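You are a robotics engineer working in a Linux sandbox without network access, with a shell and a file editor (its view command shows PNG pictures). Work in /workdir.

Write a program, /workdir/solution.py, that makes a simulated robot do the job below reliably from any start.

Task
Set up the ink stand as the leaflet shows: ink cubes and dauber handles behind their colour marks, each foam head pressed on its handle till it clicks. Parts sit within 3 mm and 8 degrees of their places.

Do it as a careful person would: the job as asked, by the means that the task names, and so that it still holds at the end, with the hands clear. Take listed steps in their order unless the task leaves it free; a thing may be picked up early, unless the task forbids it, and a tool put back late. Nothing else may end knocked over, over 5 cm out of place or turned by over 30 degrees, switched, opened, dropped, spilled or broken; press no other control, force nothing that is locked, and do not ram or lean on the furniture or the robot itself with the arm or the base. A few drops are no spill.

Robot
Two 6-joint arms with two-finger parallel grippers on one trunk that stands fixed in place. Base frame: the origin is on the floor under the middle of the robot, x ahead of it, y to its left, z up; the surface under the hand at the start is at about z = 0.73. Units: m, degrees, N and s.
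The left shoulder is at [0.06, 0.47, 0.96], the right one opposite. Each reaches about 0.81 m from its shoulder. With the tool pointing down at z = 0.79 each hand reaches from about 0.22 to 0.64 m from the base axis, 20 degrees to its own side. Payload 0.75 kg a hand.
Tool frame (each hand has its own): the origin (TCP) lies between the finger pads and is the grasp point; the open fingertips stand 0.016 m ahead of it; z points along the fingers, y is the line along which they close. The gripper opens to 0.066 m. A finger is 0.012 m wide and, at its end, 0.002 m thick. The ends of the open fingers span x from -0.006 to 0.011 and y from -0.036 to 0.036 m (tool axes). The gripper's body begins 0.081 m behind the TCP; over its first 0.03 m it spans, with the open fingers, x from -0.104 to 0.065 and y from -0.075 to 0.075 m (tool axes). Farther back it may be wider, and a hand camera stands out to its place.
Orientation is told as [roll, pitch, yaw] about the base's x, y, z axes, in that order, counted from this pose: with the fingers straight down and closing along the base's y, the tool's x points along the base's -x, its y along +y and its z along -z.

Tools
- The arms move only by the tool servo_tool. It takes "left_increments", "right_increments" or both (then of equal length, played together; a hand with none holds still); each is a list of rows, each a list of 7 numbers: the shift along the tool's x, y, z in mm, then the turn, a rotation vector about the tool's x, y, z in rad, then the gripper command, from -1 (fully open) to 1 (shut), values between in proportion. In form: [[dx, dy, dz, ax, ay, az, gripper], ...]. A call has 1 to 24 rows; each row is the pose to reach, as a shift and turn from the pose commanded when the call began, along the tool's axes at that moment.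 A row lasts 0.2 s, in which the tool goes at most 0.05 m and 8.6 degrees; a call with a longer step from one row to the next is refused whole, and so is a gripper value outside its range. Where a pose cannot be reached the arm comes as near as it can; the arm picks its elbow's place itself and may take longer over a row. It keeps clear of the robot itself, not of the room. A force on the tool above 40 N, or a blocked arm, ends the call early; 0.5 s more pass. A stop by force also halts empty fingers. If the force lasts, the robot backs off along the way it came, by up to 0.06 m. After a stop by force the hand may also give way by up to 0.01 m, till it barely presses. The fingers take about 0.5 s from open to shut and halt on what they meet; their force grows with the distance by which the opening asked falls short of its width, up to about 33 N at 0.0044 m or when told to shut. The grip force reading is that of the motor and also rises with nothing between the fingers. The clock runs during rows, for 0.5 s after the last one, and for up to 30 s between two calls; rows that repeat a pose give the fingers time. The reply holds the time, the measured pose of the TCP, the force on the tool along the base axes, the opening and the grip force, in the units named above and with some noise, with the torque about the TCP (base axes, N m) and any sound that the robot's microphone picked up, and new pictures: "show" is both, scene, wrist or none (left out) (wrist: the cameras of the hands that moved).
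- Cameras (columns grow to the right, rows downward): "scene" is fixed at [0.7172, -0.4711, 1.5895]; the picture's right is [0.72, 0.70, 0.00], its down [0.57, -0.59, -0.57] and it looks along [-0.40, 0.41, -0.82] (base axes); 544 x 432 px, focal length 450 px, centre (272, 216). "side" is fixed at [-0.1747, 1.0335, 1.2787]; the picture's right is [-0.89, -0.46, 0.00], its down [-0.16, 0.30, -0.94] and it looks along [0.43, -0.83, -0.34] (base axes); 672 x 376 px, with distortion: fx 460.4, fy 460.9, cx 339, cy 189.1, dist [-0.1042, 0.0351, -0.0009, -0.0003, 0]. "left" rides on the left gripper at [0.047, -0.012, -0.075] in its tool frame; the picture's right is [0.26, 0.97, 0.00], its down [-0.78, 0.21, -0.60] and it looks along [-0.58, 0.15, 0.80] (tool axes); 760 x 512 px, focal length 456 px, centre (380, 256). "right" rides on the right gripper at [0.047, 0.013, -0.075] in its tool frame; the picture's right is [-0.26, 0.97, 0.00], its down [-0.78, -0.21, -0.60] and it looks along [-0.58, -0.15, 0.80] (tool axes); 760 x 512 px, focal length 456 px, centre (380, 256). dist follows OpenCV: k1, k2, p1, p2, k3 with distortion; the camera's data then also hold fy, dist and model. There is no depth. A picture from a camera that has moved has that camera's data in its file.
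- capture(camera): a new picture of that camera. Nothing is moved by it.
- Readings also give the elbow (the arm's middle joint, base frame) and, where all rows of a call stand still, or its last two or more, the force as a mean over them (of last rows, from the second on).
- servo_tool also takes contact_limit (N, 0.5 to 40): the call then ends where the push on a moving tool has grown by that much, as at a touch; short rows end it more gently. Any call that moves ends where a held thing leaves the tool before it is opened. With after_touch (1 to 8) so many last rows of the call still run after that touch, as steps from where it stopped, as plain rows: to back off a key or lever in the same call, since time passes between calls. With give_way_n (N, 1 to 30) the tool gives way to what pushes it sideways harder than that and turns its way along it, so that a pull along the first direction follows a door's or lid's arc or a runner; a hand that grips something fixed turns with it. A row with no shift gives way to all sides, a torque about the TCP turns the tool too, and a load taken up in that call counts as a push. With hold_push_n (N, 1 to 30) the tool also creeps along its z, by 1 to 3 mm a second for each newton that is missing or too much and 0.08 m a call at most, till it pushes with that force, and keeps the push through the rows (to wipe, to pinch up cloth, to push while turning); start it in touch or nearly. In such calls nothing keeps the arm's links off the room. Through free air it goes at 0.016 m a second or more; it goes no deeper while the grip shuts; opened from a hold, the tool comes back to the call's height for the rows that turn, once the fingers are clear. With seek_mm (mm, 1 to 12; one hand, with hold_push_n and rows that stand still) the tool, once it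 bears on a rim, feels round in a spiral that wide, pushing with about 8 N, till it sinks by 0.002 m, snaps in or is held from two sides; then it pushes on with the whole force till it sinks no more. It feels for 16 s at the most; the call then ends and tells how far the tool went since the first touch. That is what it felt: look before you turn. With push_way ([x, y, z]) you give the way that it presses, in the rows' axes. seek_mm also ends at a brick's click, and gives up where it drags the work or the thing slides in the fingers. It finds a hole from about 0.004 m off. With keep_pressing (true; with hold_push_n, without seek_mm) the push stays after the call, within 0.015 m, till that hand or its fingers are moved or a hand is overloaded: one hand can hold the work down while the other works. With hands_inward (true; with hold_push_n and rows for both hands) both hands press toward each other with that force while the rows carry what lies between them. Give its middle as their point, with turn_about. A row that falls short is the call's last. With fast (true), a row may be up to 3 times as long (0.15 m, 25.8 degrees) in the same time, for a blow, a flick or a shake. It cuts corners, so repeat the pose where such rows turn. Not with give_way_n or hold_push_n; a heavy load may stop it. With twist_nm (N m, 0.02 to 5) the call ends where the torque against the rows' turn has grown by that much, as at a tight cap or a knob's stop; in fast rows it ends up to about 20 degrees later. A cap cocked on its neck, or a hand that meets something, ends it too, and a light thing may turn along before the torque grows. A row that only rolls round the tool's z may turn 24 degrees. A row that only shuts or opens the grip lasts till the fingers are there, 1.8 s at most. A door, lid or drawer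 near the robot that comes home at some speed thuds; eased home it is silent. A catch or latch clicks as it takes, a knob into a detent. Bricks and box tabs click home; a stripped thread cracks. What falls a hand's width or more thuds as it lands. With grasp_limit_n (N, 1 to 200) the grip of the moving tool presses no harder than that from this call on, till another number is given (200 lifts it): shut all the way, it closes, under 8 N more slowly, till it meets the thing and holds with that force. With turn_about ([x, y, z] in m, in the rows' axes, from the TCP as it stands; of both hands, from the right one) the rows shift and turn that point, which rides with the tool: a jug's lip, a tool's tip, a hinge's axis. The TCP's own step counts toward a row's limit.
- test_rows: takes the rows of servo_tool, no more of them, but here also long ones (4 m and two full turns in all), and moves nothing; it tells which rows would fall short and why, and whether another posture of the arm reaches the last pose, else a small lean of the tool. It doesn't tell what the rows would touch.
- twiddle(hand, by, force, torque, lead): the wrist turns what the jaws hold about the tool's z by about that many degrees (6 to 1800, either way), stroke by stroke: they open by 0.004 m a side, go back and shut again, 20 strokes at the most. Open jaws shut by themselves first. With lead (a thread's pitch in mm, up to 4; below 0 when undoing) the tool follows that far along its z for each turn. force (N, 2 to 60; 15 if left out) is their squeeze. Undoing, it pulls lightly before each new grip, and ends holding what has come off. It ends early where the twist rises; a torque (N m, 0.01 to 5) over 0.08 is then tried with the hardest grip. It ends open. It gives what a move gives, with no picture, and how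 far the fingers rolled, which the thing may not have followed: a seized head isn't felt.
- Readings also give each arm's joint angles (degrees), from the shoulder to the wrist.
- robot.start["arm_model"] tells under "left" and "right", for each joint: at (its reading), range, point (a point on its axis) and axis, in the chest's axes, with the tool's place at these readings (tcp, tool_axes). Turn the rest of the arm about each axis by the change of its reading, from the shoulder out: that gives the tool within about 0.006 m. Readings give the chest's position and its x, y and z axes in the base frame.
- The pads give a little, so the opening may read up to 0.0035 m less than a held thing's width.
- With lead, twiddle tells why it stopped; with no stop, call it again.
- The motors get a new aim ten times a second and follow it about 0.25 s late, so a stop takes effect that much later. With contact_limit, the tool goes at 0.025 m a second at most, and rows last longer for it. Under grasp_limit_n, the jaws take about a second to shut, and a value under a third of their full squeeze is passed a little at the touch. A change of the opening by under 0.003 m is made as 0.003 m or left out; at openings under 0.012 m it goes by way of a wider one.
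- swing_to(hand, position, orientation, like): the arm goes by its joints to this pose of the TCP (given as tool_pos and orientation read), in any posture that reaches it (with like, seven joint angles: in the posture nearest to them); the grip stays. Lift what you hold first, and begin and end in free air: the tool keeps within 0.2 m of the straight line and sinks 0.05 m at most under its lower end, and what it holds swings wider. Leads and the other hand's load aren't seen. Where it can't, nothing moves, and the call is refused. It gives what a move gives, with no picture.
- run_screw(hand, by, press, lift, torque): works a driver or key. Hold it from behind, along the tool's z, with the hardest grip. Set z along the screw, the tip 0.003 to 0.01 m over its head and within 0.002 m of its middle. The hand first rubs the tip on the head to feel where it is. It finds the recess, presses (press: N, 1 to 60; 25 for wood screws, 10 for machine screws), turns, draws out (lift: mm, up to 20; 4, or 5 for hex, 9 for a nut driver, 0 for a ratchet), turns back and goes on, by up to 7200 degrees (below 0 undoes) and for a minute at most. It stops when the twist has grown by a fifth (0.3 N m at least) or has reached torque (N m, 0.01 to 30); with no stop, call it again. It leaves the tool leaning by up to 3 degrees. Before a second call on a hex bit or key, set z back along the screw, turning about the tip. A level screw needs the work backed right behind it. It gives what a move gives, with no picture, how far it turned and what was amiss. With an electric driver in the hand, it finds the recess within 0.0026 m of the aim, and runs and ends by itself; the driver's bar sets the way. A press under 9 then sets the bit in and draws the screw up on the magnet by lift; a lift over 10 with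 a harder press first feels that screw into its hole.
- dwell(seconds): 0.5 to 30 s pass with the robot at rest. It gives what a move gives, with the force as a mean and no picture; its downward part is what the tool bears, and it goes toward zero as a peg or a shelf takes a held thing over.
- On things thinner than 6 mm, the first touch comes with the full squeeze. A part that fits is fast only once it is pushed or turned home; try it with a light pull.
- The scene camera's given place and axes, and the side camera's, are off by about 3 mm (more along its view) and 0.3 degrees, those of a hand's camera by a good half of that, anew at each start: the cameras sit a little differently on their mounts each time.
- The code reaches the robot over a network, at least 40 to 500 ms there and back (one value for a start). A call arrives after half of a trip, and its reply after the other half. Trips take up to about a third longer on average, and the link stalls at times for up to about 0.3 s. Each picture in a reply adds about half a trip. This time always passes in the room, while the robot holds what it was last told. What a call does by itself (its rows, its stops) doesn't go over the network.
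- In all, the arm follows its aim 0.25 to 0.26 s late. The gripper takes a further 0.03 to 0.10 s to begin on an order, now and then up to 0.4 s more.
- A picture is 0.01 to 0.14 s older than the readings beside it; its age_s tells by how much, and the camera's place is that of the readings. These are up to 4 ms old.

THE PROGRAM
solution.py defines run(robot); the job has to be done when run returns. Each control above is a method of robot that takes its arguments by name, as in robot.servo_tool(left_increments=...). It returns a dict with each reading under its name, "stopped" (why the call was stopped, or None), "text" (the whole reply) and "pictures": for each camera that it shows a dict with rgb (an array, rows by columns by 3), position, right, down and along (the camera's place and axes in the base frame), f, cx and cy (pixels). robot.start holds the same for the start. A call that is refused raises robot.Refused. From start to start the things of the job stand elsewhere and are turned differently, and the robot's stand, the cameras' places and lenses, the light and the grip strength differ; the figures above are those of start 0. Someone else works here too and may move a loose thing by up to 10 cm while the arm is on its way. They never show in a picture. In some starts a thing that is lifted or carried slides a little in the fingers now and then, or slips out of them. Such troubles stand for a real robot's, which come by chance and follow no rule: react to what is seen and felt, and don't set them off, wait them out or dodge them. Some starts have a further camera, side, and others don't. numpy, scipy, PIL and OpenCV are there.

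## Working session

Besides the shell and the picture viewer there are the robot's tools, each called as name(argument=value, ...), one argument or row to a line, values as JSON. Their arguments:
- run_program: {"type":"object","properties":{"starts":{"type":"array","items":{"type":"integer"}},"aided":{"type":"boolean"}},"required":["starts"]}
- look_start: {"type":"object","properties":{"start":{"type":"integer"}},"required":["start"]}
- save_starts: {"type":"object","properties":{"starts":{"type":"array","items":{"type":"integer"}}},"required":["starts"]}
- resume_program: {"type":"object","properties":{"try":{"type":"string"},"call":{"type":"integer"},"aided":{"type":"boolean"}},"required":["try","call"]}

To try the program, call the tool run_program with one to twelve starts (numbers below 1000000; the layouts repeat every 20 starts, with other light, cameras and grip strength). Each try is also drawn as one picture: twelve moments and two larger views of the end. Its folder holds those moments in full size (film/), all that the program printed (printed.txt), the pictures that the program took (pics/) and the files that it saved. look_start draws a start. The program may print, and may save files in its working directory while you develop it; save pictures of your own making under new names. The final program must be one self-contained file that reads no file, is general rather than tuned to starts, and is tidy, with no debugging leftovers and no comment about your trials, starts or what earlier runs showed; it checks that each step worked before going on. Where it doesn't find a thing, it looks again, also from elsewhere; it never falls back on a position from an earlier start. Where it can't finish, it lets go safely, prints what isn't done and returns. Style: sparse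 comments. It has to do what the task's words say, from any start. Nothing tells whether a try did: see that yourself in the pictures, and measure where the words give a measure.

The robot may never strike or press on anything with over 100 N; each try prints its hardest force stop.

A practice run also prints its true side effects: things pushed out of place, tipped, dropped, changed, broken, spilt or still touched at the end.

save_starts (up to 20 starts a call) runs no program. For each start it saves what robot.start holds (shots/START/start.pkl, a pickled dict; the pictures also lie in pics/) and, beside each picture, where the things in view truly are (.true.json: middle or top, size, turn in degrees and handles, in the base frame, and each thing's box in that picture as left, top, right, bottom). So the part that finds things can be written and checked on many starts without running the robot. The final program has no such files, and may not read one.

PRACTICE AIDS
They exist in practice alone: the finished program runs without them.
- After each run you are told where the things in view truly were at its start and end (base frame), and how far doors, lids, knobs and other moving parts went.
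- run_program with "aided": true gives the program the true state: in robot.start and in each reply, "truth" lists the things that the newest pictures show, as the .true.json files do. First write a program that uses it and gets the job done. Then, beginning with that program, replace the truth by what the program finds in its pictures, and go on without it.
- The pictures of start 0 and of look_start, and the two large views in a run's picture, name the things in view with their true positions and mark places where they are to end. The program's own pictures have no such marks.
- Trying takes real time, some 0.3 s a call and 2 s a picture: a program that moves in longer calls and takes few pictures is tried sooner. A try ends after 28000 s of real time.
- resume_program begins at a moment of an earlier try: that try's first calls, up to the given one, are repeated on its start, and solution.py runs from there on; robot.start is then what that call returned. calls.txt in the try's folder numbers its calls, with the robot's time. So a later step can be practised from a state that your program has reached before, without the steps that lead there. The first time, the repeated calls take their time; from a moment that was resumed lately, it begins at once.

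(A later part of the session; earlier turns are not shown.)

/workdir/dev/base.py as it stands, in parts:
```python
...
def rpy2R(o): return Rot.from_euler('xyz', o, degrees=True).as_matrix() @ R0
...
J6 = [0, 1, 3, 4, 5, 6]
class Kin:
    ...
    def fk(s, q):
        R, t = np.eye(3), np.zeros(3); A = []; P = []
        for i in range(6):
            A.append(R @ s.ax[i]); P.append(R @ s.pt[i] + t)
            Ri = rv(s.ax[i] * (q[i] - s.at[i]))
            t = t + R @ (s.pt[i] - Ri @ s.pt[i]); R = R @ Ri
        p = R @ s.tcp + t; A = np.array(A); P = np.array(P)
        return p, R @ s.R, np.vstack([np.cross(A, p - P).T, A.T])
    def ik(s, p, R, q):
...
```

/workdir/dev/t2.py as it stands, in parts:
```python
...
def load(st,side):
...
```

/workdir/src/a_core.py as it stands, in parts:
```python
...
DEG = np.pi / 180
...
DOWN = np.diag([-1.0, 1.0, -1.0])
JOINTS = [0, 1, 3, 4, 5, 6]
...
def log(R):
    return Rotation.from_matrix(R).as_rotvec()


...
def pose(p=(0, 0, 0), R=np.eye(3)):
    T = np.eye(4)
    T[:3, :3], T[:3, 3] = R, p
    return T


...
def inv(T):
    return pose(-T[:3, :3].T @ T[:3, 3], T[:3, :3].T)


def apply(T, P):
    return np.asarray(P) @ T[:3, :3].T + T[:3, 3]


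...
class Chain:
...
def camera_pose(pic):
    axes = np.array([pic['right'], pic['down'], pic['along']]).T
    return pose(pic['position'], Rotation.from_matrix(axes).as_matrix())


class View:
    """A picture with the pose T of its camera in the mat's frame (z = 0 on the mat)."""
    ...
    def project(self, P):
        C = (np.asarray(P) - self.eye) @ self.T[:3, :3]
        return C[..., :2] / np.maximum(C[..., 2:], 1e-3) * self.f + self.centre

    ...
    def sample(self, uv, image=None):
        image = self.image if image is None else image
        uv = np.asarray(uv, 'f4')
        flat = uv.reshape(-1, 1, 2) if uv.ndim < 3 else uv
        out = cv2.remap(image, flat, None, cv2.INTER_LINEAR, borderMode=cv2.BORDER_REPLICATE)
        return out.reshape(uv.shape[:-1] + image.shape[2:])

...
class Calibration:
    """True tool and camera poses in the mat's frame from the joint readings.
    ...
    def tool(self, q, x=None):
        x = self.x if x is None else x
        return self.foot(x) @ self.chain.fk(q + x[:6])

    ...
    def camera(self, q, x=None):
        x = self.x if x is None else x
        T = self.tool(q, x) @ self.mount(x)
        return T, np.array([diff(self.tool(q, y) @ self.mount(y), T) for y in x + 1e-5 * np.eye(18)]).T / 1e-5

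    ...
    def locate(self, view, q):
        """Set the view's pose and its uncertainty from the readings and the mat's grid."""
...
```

View /workdir/v/a.png

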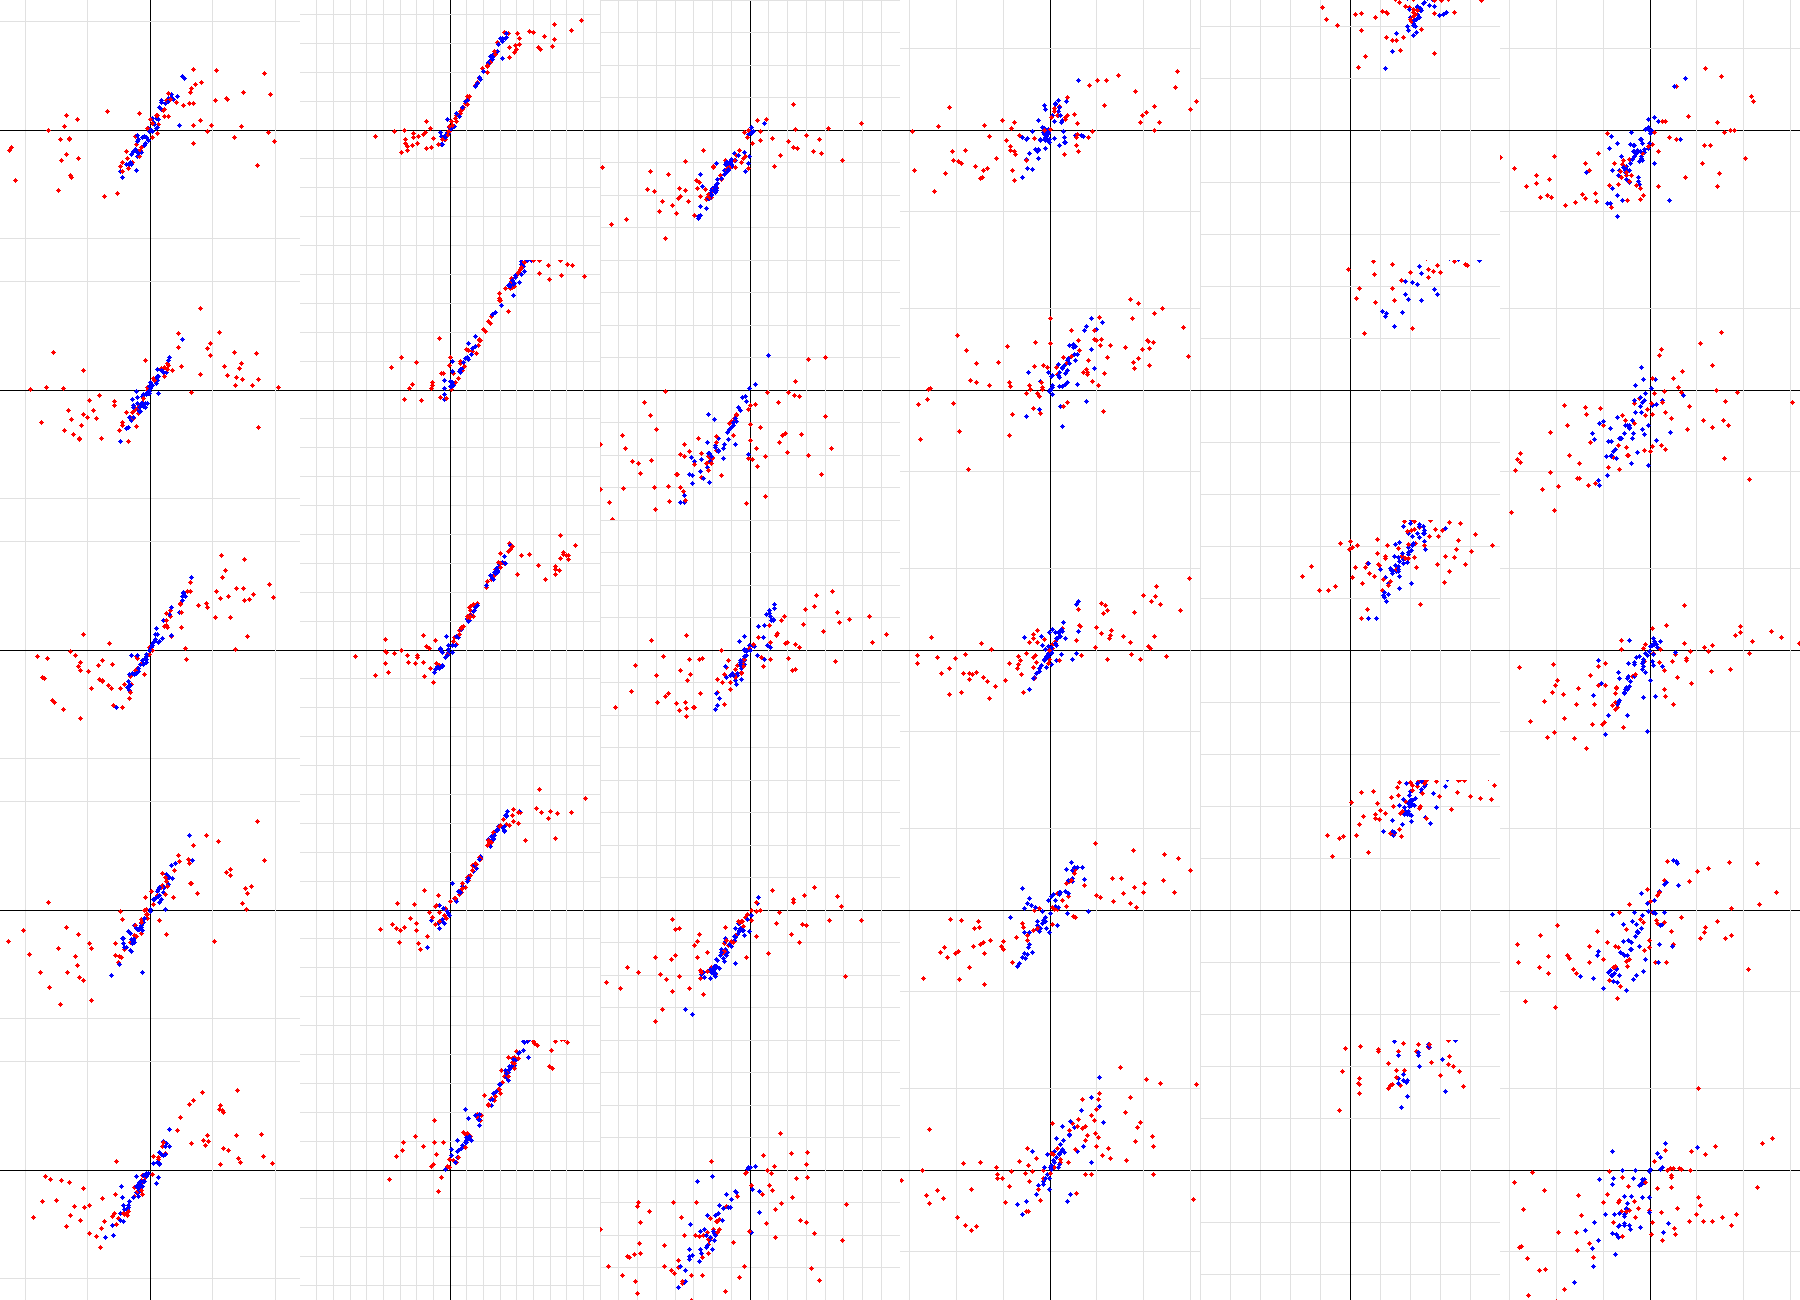

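```bash
cd /workdir && cat > dev/f2.py <<'EOF'
exec(open('dev/base.py').read())
def data(st):
    L=pickle.load(open(f'runs/006_start{st}/log.pkl','rb'))
    kin={s:Kin(L[0],s) for s in ('left','right')}
    D=[]
    for l in L[1:]:
        s=l['side']; k=kin[s]
        q=k.ik(np.array(l[s+'_tool_pos']),rpy2R(l[s+'_orientation']),np.radians(l[s+'_joint angles'])[J6])[0]
        qc=k.ik(l['cp'],l['cR'],q)[0]
        J=k.fk(q)[2]
        tau=J.T@np.r_[l[s+'_ft_force'],l[s+'_torque']]
        D.append((np.degrees(q),np.degrees(qc),tau,np.array(l[s+'_joint angles'])[J6],l['clock']))
    return D
if __name__=='__main__':
    A,B=data(2),data(6)
    np.set_printoptions(precision=2)
    for a,b in zip(A[2:45],B[2:45]):
        print('%5.1f'%a[4],' | '.join('%6.2f %5.2f %5.2f %5.2f'%(a[1][j],a[0][j]-a[1][j],b[0][j]-b[1][j],a[2][j]) for j in (0,1,2,4)))
EOF
python dev/f2.py
```

```text
  5.2  42.05 -0.06 -0.43 -0.37 |  28.85 -0.16 -0.10 -1.72 |  79.65 -0.65 -0.70 -0.97 |  72.25  1.00  0.93 -0.17
  6.0  41.24  0.17  0.07  0.15 |  28.85 -0.16 -0.02 -2.09 |  80.43 -0.78 -0.55 -2.06 |  71.69  1.45  1.09 -0.47
  7.2  41.24  0.16  0.03  0.13 |  28.85 -0.11 -0.09  0.98 |  79.94 -0.32 -0.07  3.55 |  71.96  1.35  1.23  2.08
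  8.1  41.75  0.09 -0.42  0.00 |  27.85  0.88  0.92 -0.64 |  80.78 -1.07 -0.97 -3.37 |  71.75  1.53  1.48 -2.12
  9.3  41.22  0.15  0.11  0.63 |  27.85  0.91  0.92 -0.79 |  80.84 -1.04 -0.89 -3.15 |  72.51  1.29  1.00 -2.30
 10.0  41.22  0.15  0.11 -0.00 |  27.85  0.88  0.91 -0.30 |  80.84 -0.99 -0.87 -2.71 |  72.51  1.27  0.99 -2.17
 10.8  41.25  0.10 -0.05  0.32 |  29.43 -0.32 -0.46 -2.16 |  80.64 -0.70 -0.52 -1.98 |  72.51  1.29  0.92 -0.37
 12.0  41.25  0.09 -0.06  0.22 |  30.46 -0.23 -0.35  0.51 |  80.08 -0.04 -0.01  3.04 |  72.28  1.35  1.23  2.34
 12.8  41.25  0.14 -0.29  0.56 |  27.52  1.39  1.76  2.50 |  80.08 -0.07 -0.33  0.03 |  71.23  1.34  1.38 -0.92
 13.9  42.10 -0.04 -0.15  0.25 |  29.40 -0.15  0.03 -0.39 |  80.66 -0.47 -1.00  1.79 |  71.82  1.26  1.18  1.37
 14.7  42.10 -0.03 -0.19  0.02 |  27.31  1.34  1.68  2.95 |  78.97  0.01 -0.21  1.91 |  72.07  1.30  1.05 -0.08
 15.5  42.10 -0.04 -0.17 -0.28 |  27.31  1.31  1.64  2.98 |  78.97 -0.02 -0.32  1.44 |  72.07  1.30  1.06 -0.46
 16.6  41.12 -0.01  0.11  0.20 |  27.31  1.28  1.36  0.39 |  78.97 -0.41 -0.37 -2.92 |  71.34  1.32  1.13 -2.25
 17.4  41.12  0.01  0.10 -0.01 |  27.31  1.23  1.37  2.38 |  78.97 -0.36 -0.42  0.65 |  71.13  1.46  1.38 -0.50
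 18.6  42.23 -0.08 -0.10  0.25 |  27.31  1.27  1.35  2.04 |  78.66 -0.60 -0.74  1.47 |  70.94  1.66  1.57  0.35
 19.4  41.79  0.21  0.30 -0.11 |  29.66 -0.06 -0.35 -1.98 |  79.54 -1.32 -1.21 -1.57 |  71.51  1.46  1.37 -0.49
 20.6  41.47  0.28  0.17  0.15 |  29.66 -0.07 -0.23 -1.80 |  79.54 -0.68 -1.04 -2.14 |  72.71  0.71  1.30 -1.05
 21.3  41.47  0.24  0.20  0.13 |  29.66 -0.05 -0.20 -1.15 |  79.54 -0.68 -1.05 -1.86 |  72.71  0.76  1.35 -1.13
 22.1  41.47  0.02  0.21  0.24 |  27.86  1.67  1.57 -0.43 |  80.82 -1.29 -1.54 -4.65 |  72.36  1.30  1.77 -3.60
 23.3  41.14  0.02  0.32  0.39 |  27.86  1.58  1.42  3.27 |  79.70 -0.45 -0.48  2.16 |  72.33  1.41  1.25  0.05
 24.2  41.14  0.05  0.34 -0.21 |  27.86  1.24  1.37  1.74 |  79.61 -0.39 -0.39 -0.45 |  72.33  1.18  1.23 -1.17
 25.4  41.18 -0.04  0.23  0.10 |  28.90  0.25  0.31  1.43 |  78.07 -0.27  0.17  3.88 |  71.26  1.57  1.27  2.53
 26.2  42.21 -0.24  0.03  0.04 |  30.09 -0.11 -0.68 -2.01 |  80.12 -1.11 -0.28 -1.86 |  72.64  1.12  0.71 -0.67
 27.0  42.21 -0.19  0.05 -0.05 |  30.09 -0.07 -0.66 -2.49 |  80.12 -1.05 -0.21 -2.22 |  72.64  1.18  0.76 -0.75
 28.2  41.35 -0.04  0.23  0.21 |  27.18  1.63  1.20  0.84 |  80.39 -1.02 -0.49 -2.18 |  71.95  1.49  1.23 -2.25
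 28.9  41.26 -0.01  0.12  0.15 |  28.50  0.29 -0.15  1.40 |  79.31 -0.20  0.30  3.87 |  71.34  1.63  1.26  2.57
 30.1  41.26 -0.05  0.00  0.28 |  28.38  0.38 -0.06  1.70 |  78.83 -0.16 -0.04  3.98 |  71.34  1.52  1.21  2.45
 30.9  41.26 -0.07 -0.01  0.01 |  29.34  0.02 -0.23  1.09 |  77.63 -0.17  0.11  4.49 |  72.32  1.14  0.90  2.83
 32.1  41.81 -0.22 -0.31 -0.41 |  30.71 -0.01 -0.33 -1.89 |  78.87 -0.90 -0.65 -1.05 |  70.82  1.42  1.20  0.19
 32.8  41.81 -0.22 -0.30 -0.12 |  30.71 -0.03 -0.33 -1.57 |  78.87 -0.84 -0.61 -0.69 |  70.82  1.37  1.15  0.31
 33.6  42.23 -0.21 -0.43 -0.14 |  28.68  1.40  1.48 -0.09 |  80.77 -0.92 -0.72 -4.62 |  71.49  0.86  0.87 -3.72
 34.8  41.06  0.16  0.03  0.20 |  26.99  1.44  1.23  3.62 |  78.33 -0.08  0.34  2.20 |  72.73  1.06  0.72 -0.19
 35.8  41.33 -0.10 -0.21  0.00 |  29.17 -0.04 -0.59 -1.66 |  80.65 -1.26 -0.30 -1.68 |  71.27  1.63  1.08 -0.43
 37.0  41.33 -0.12 -0.16 -0.38 |  27.79  1.36  0.78 -0.05 |  80.65 -0.86 -0.21 -3.91 |  71.68  1.30  0.74 -2.88
 37.8  41.20  0.05  0.00 -0.34 |  27.79  1.30  0.71  2.90 |  78.97 -0.39  0.22  2.48 |  71.72  1.53  1.08  0.50
 38.6  41.20  0.05  0.00  0.25 |  27.79  1.31  0.67  2.27 |  78.97 -0.46  0.20  1.40 |  71.72  1.60  1.01  0.10
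 39.8  41.20  0.01  0.00  0.39 |  28.61  0.49 -0.10  1.37 |  78.97 -0.56  0.10  3.17 |  71.72  1.55  1.05  1.78
 40.5  41.87  0.07 -0.08 -0.17 |  30.24 -0.28 -0.25 -1.64 |  78.90 -0.45 -0.02 -1.12 |  72.38  0.89  1.14 -0.08
 41.7  41.59  0.12  0.18  0.24 |  29.43  0.57  0.55  0.61 |  79.00 -0.59 -0.12  0.32 |  71.53  1.13  1.45 -0.26
 42.5  41.59  0.12  0.14  0.01 |  27.93  1.49  1.50 -0.61 |  80.28 -0.90 -0.73 -5.20 |  71.53  1.11  0.98 -3.80
 43.7  41.09  0.14  0.16  0.45 |  27.65  1.25  1.46 -0.14 |  80.28 -0.52 -0.66 -4.71 |  72.49  0.60  1.03 -3.79
 44.4  41.09  0.14  0.15 -0.29 |  27.65  1.22  1.44  0.18 |  80.28 -0.49 -0.66 -4.20 |  72.49  0.60  1.05 -3.50
 45.2  41.31 -0.10 -0.11 -0.07 |  28.40  0.46  0.68  2.12 |  79.58  0.15 -0.16  3.15 |  71.26  1.34  1.63  1.67
```

```bash
cd /workdir && ls runs/005_start2/pics | grep png | tr '\n' ' ' && python -c "
import cv2,numpy as np,pickle
L=pickle.load(open('runs/005_start2/log.pkl','rb'))
P=[(l['side'],l['left_width'],l['left_orientation'],l['pictures'][l['side']]['rgb']) for l in L[1:] if l.get('pictures')]
for i,p in enumerate(P): print(i,p[:3])
g=lambda im:(255*(im/255.)**0.55).astype('u1')[:,:,::-1]
cv2.imwrite('v/a.png',np.vstack([np.hstack([g(P[i][3]) for i in r]) for r in ((13,15),(17,10),(14,20))]))
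"
```

```text
000_left.png 000_right.png 000_scene.png 000_side.png 094_left.png 096_left.png 097_left.png 099_left.png 102_right.png 103_right.png 104_right.png 106_right.png 111_right.png 113_left.png 114_right.png 115_left.png 116_right.png 118_left.png 119_right.png 120_left.png 121_right.png 123_left.png 124_right.png 125_left.png 127_right.png 128_left.png 129_right.png 0 ('left', 0.066, [1.7, 21.4, 0.4])
1 ('left', 0.066, [0.3, 1.1, -30.0])
2 ('left', 0.066, [9.1, 10.4, 29.5])
3 ('left', 0.066, [-8.5, -8.4, -60.0])
4 ('right', 0.066, [0.5, 0.9, -0.3])
5 ('right', 0.066, [0.6, 1.0, -0.3])
6 ('right', 0.066, [0.6, 1.0, -0.3])
7 ('right', 0.066, [0.6, 1.0, -0.3])
8 ('right', 0.066, [0.6, 0.6, -0.4])
9 ('left', 0.066, [0.6, 0.6, -0.4])
10 ('right', 0.066, [0.6, 0.6, -0.4])
11 ('left', 0.066, [0.2, 1.0, -45.1])
12 ('right', 0.066, [0.2, 1.0, -45.1])
13 ('left', 0.066, [-0.7, 0.7, -90.0])
14 ('right', 0.066, [-0.7, 0.7, -90.0])
15 ('left', 0.033, [-0.5, 0.8, -90.0])
16 ('right', 0.033, [-0.5, 0.8, -90.0])
17 ('left', 0.0, [-0.6, 0.8, -90.0])
18 ('right', 0.0, [-0.6, 0.8, -90.0])
19 ('left', 0.0, [0.7, 0.5, -0.4])
20 ('right', 0.0, [0.7, 0.5, -0.4])
21 ('left', 0.0658, [0.7, -0.8, 79.5])
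22 ('right', 0.0658, [0.7, -0.8, 79.5])
```

View /workdir/v/a.png

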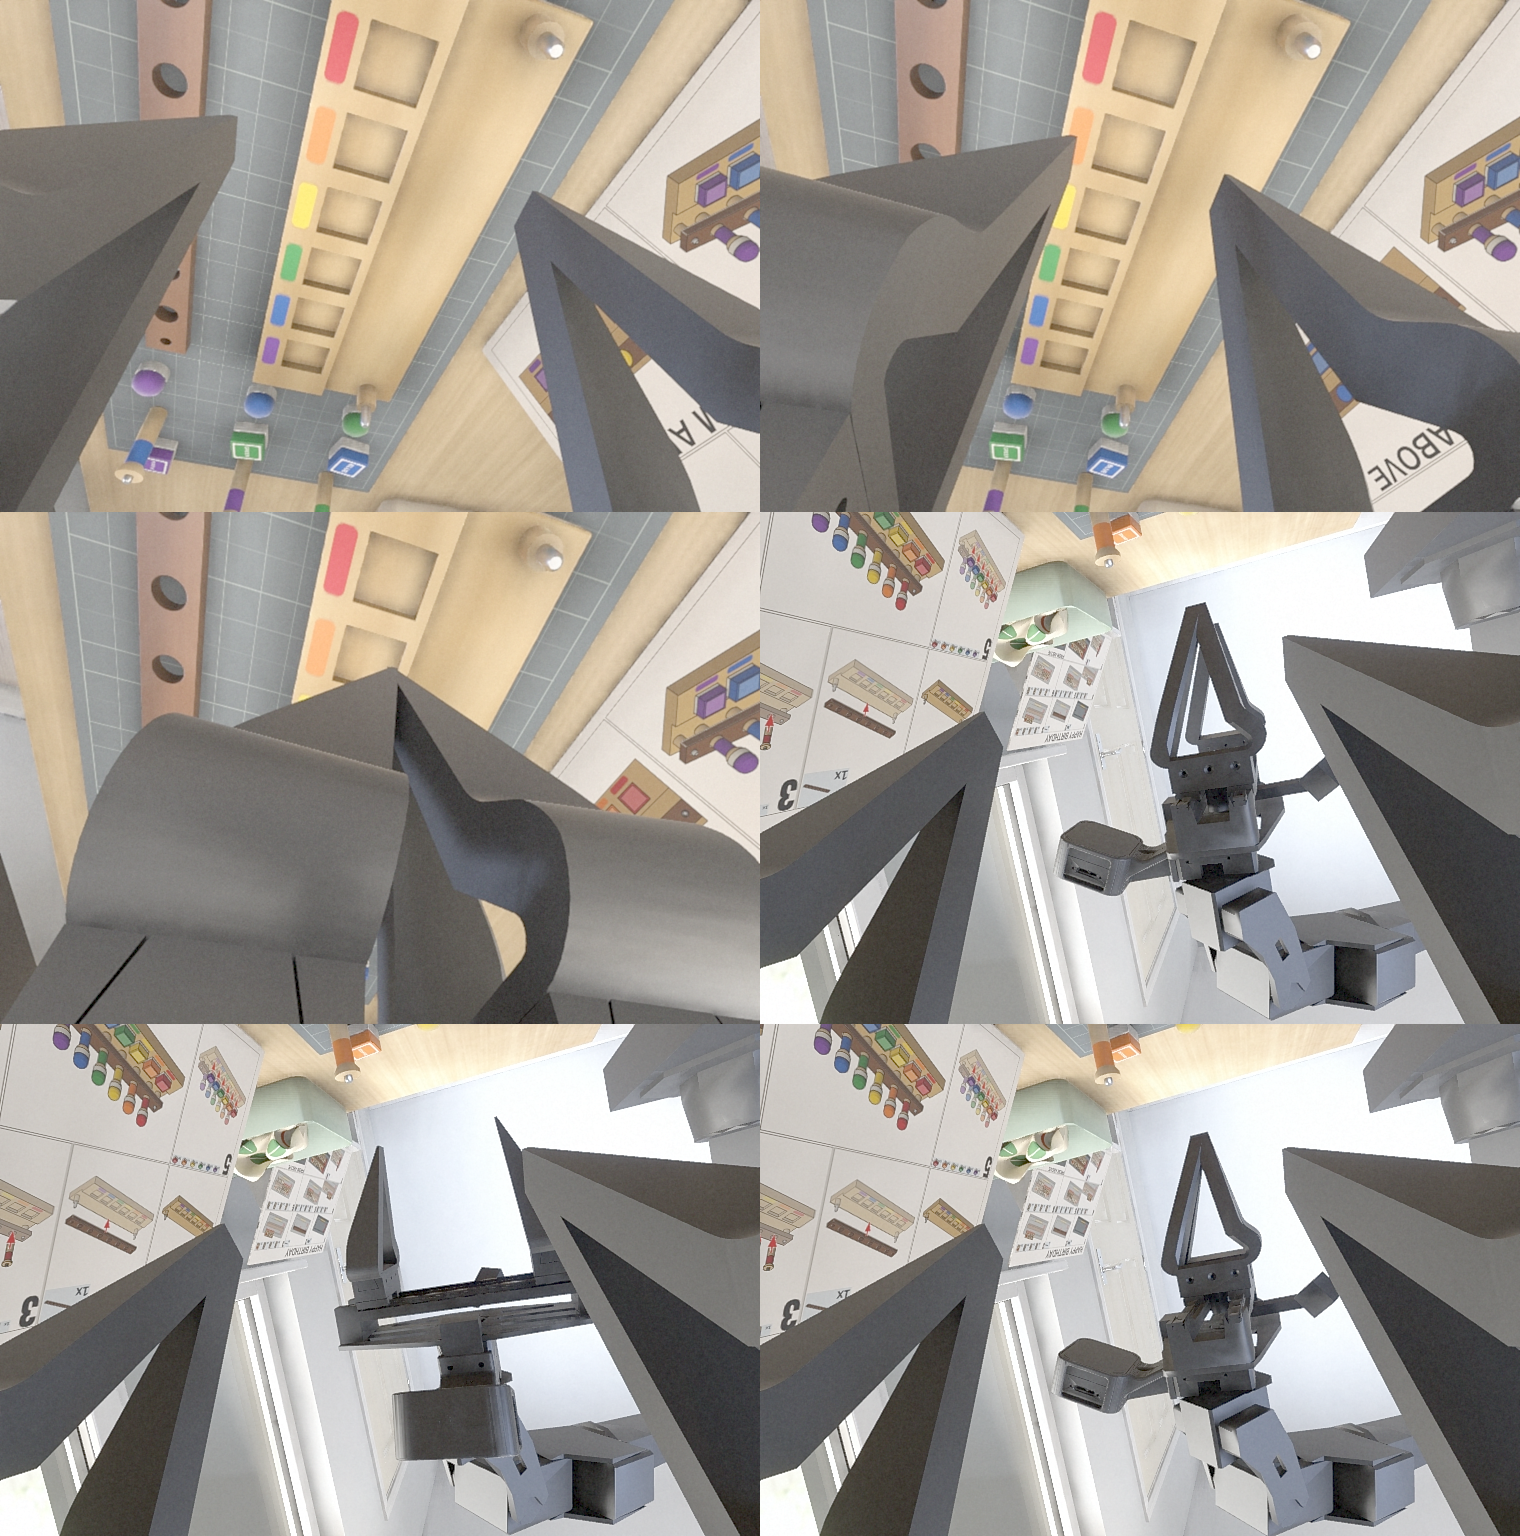

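```bash
cd /workdir && cat > dev/h1.py <<'EOF'
import pickle,sys,time
exec(open('src/a_core.py').read())
np.set_printoptions(precision=3, suppress=True, linewidth=200)
def tool_read(l,side): return pose(l[side+'_tool_pos'],Rotation.from_euler('xyz',l[side+'_orientation'],degrees=True).as_matrix()@DOWN)
L=pickle.load(open('runs/005_start2/log.pkl','rb'))
P=[l for l in L[1:] if l.get('pictures')]
cal={}; ch={}
def Q(l,s): return ch[s].ik(tool_read(l,s),np.radians(l[s+'_joint angles'])[JOINTS])
for s in ('left','right'):
    ch[s]=Chain(L[0],s); cal[s]=Calibration(ch[s],inv(tool_read(L[0],s))@camera_pose(L[0]['pictures'][s]))
for i in list(range(8))+[9,11,13,21]:
    l=P[i]; s=l['side']; v=View(l['pictures'][s],None); cal[s].locate(v,Q(l,s))
for s in cal: print(cal[s].x[:6]/DEG,cal[s].x[6:9]*1e3,cal[s].x[9:12]/DEG,cal[s].x[12:15]*1e3)
def rect(i,ax,off):
    l=P[i]; v=View(l['pictures']['right'],cal['right'].camera(Q(l,'right'))[0]); T=cal['left'].tool(Q(l,'left'))
    print(i,apply(inv(T),v.eye))
    a,z=np.meshgrid(np.arange(-0.12,0.12,0.0003),np.arange(-0.20,0.04,0.0003))
    X=np.zeros(a.shape+(3,)); X[...,ax]=a; X[...,2]=z; X[...,1-ax]=off
    im=v.sample(v.project(apply(T,X)),v.rgb); im=(255*(im/255.)**0.55).astype('u1')[:,:,::-1].copy()
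    for g in range(-200,130,10):
        c=(0,0,255) if g==0 else (0,160,0) if g%50==0 else (200,200,0)
        x=int((g+120)/0.3); y=int((g+200)/0.3)
        if 0<=x<800: im[::3,x]=c
        if 0<=y<800: im[y,::3]=c
    return im
if __name__=='__main__':
    cv2.imwrite('v/a.png',np.hstack([rect(20,0,0),rect(14,1,0)]))
EOF
python dev/h1.py
```

```text
[-0.    -0.254 -0.054  1.98  -1.144  1.158] [ 1.509 11.286 -0.858] [-0.142  0.106  0.421] [ 0.511 -0.338 -0.562]
[ 0.     0.191 -0.211 -0.579 -2.404  0.219] [ 14.903 -11.68   -1.271] [-0.096 -0.069  0.139] [ 1.39   1.86  -0.037]
20 [ 0.013 -0.288 -0.03 ]
14 [-0.288 -0.014 -0.032]
```

View /workdir/v/a.png

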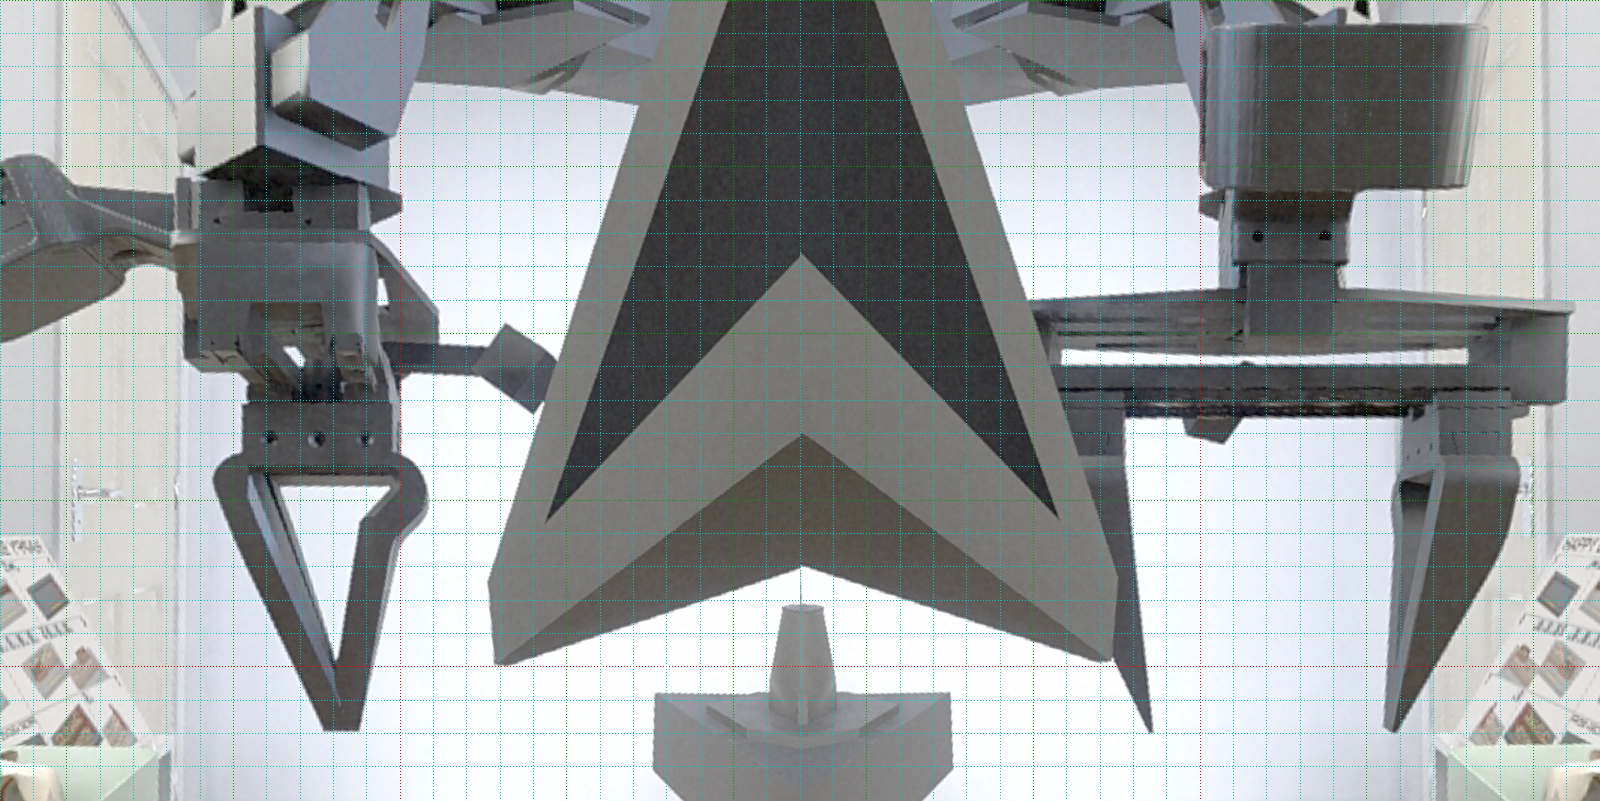

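```bash
cd /workdir && python -c "
import cv2,numpy as np,os
ims=[]
for i in (0,1,3,4,9,14):
    p=f'shots/{i}/pics/000_side.png'
    a=cv2.imread(f'shots/{i}/pics/000_scene.png'); 
    ims.append(cv2.resize(a,(544,432)))
cv2.imwrite('v/a.png',np.vstack([np.hstack(ims[:3]),np.hstack(ims[3:])]))
b=cv2.imread('shots/0/pics/000_side.png'); c=cv2.imread('shots/0/pics/000_right.png')
cv2.imwrite('v/b.png',np.hstack([cv2.resize(b,(915,512)),c]))
"
```

```text
(no output)
```

View /workdir/v/a.png

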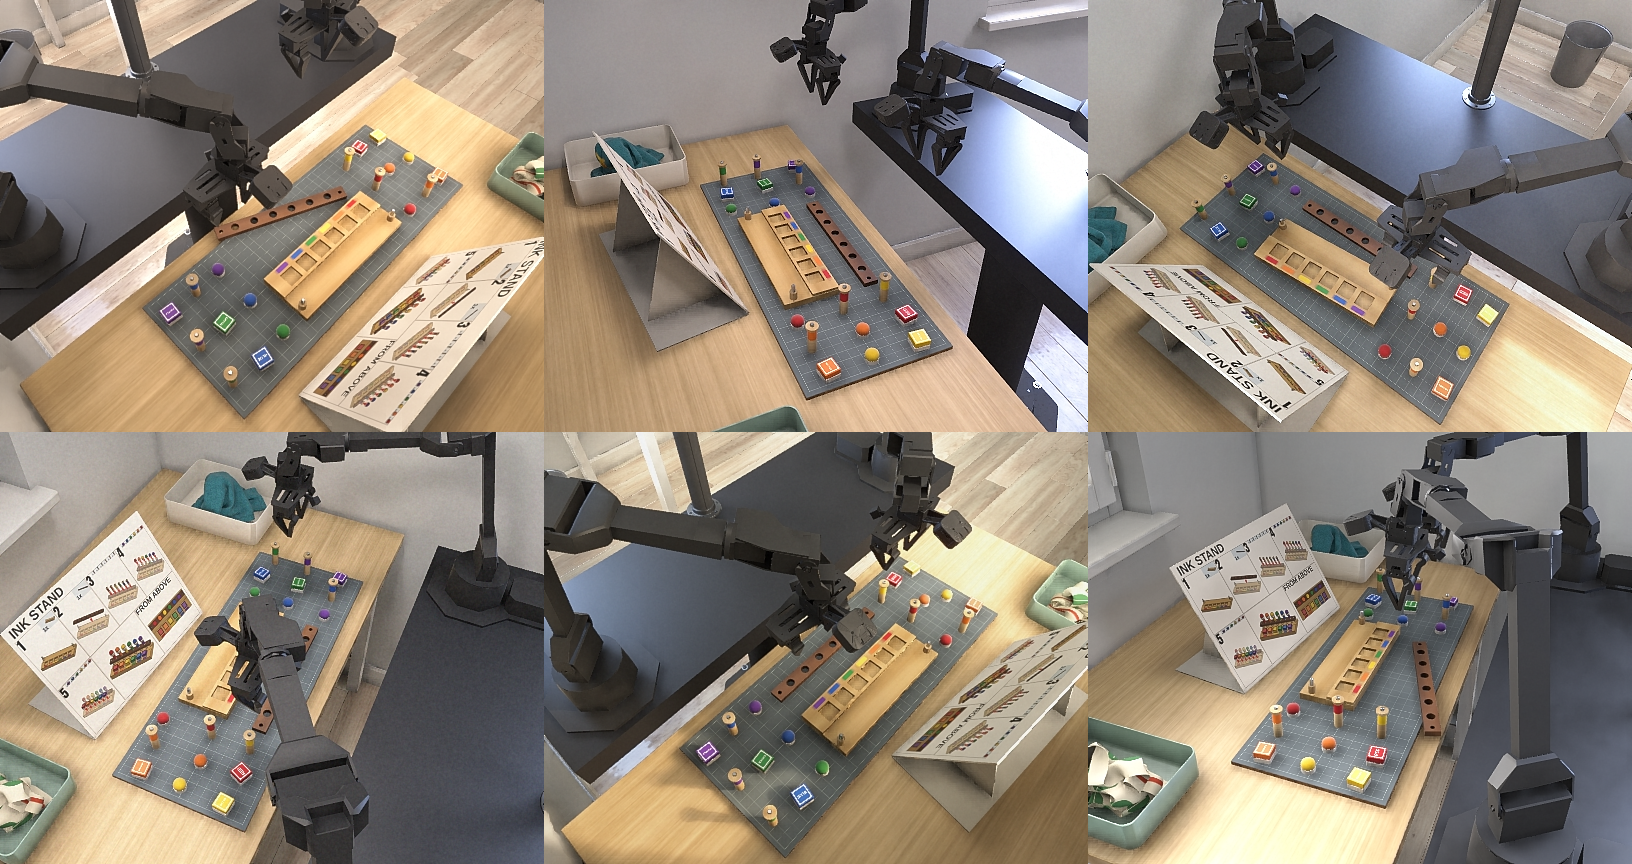

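View /workdir/v/b.png

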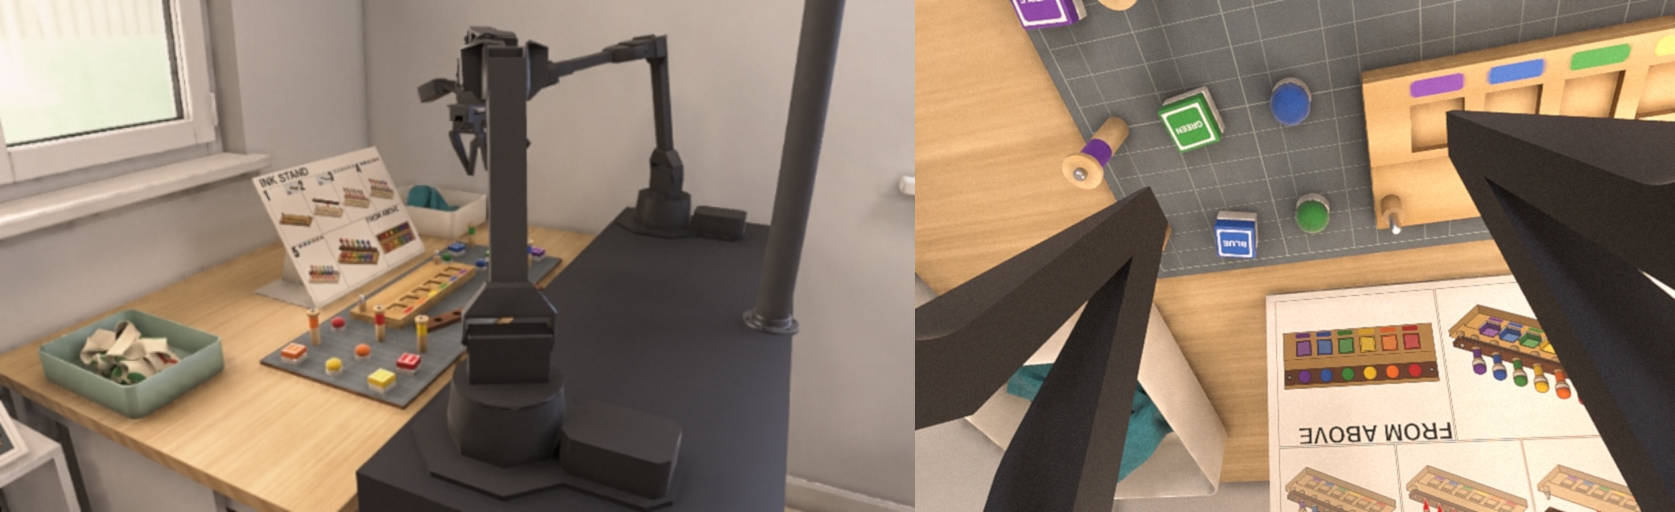

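```bash
cd /workdir && cat > dev/h2.py <<'EOF'
import pickle
exec(open('src/a_core.py').read())
ims=[]
for st,bx,by in ((0,.48,-.02),(1,.58,-.12),(3,.404,-.037),(4,.524,-.127),(9,.424,-.076),(14,.48,-.02)):
    s=pickle.load(open(f'shots/{st}/start.pkl','rb')); p=s['pictures']['scene']; v=View(p,camera_pose(p)); im=p['rgb'][:,:,::-1].copy()
    def line(a,b,c):
        uv=v.project(np.linspace(a,b,40)).astype(int)
        for u in uv: cv2.circle(im,tuple(u),1,c,-1)
    for x,c in ((0.18,(0,0,255)),(0.20,(0,255,0))): line((x,-0.6,0.833),(x,0.6,0.833),c)
    for y in (-0.2,0.2): line((bx+0.135,by+y,0.735),(bx+0.135+0.17,by+y,0.735+0.24),(255,0,0))
    line((bx+0.135,by-0.2,0.735),(bx+0.135,by+0.2,0.735),(255,0,0))
    ims.append(cv2.resize(im,(544,432)))
cv2.imwrite('v/a.png',np.vstack([np.hstack(ims[:3]),np.hstack(ims[3:])]))
EOF
python dev/h2.py
```

```text
(no output)
```

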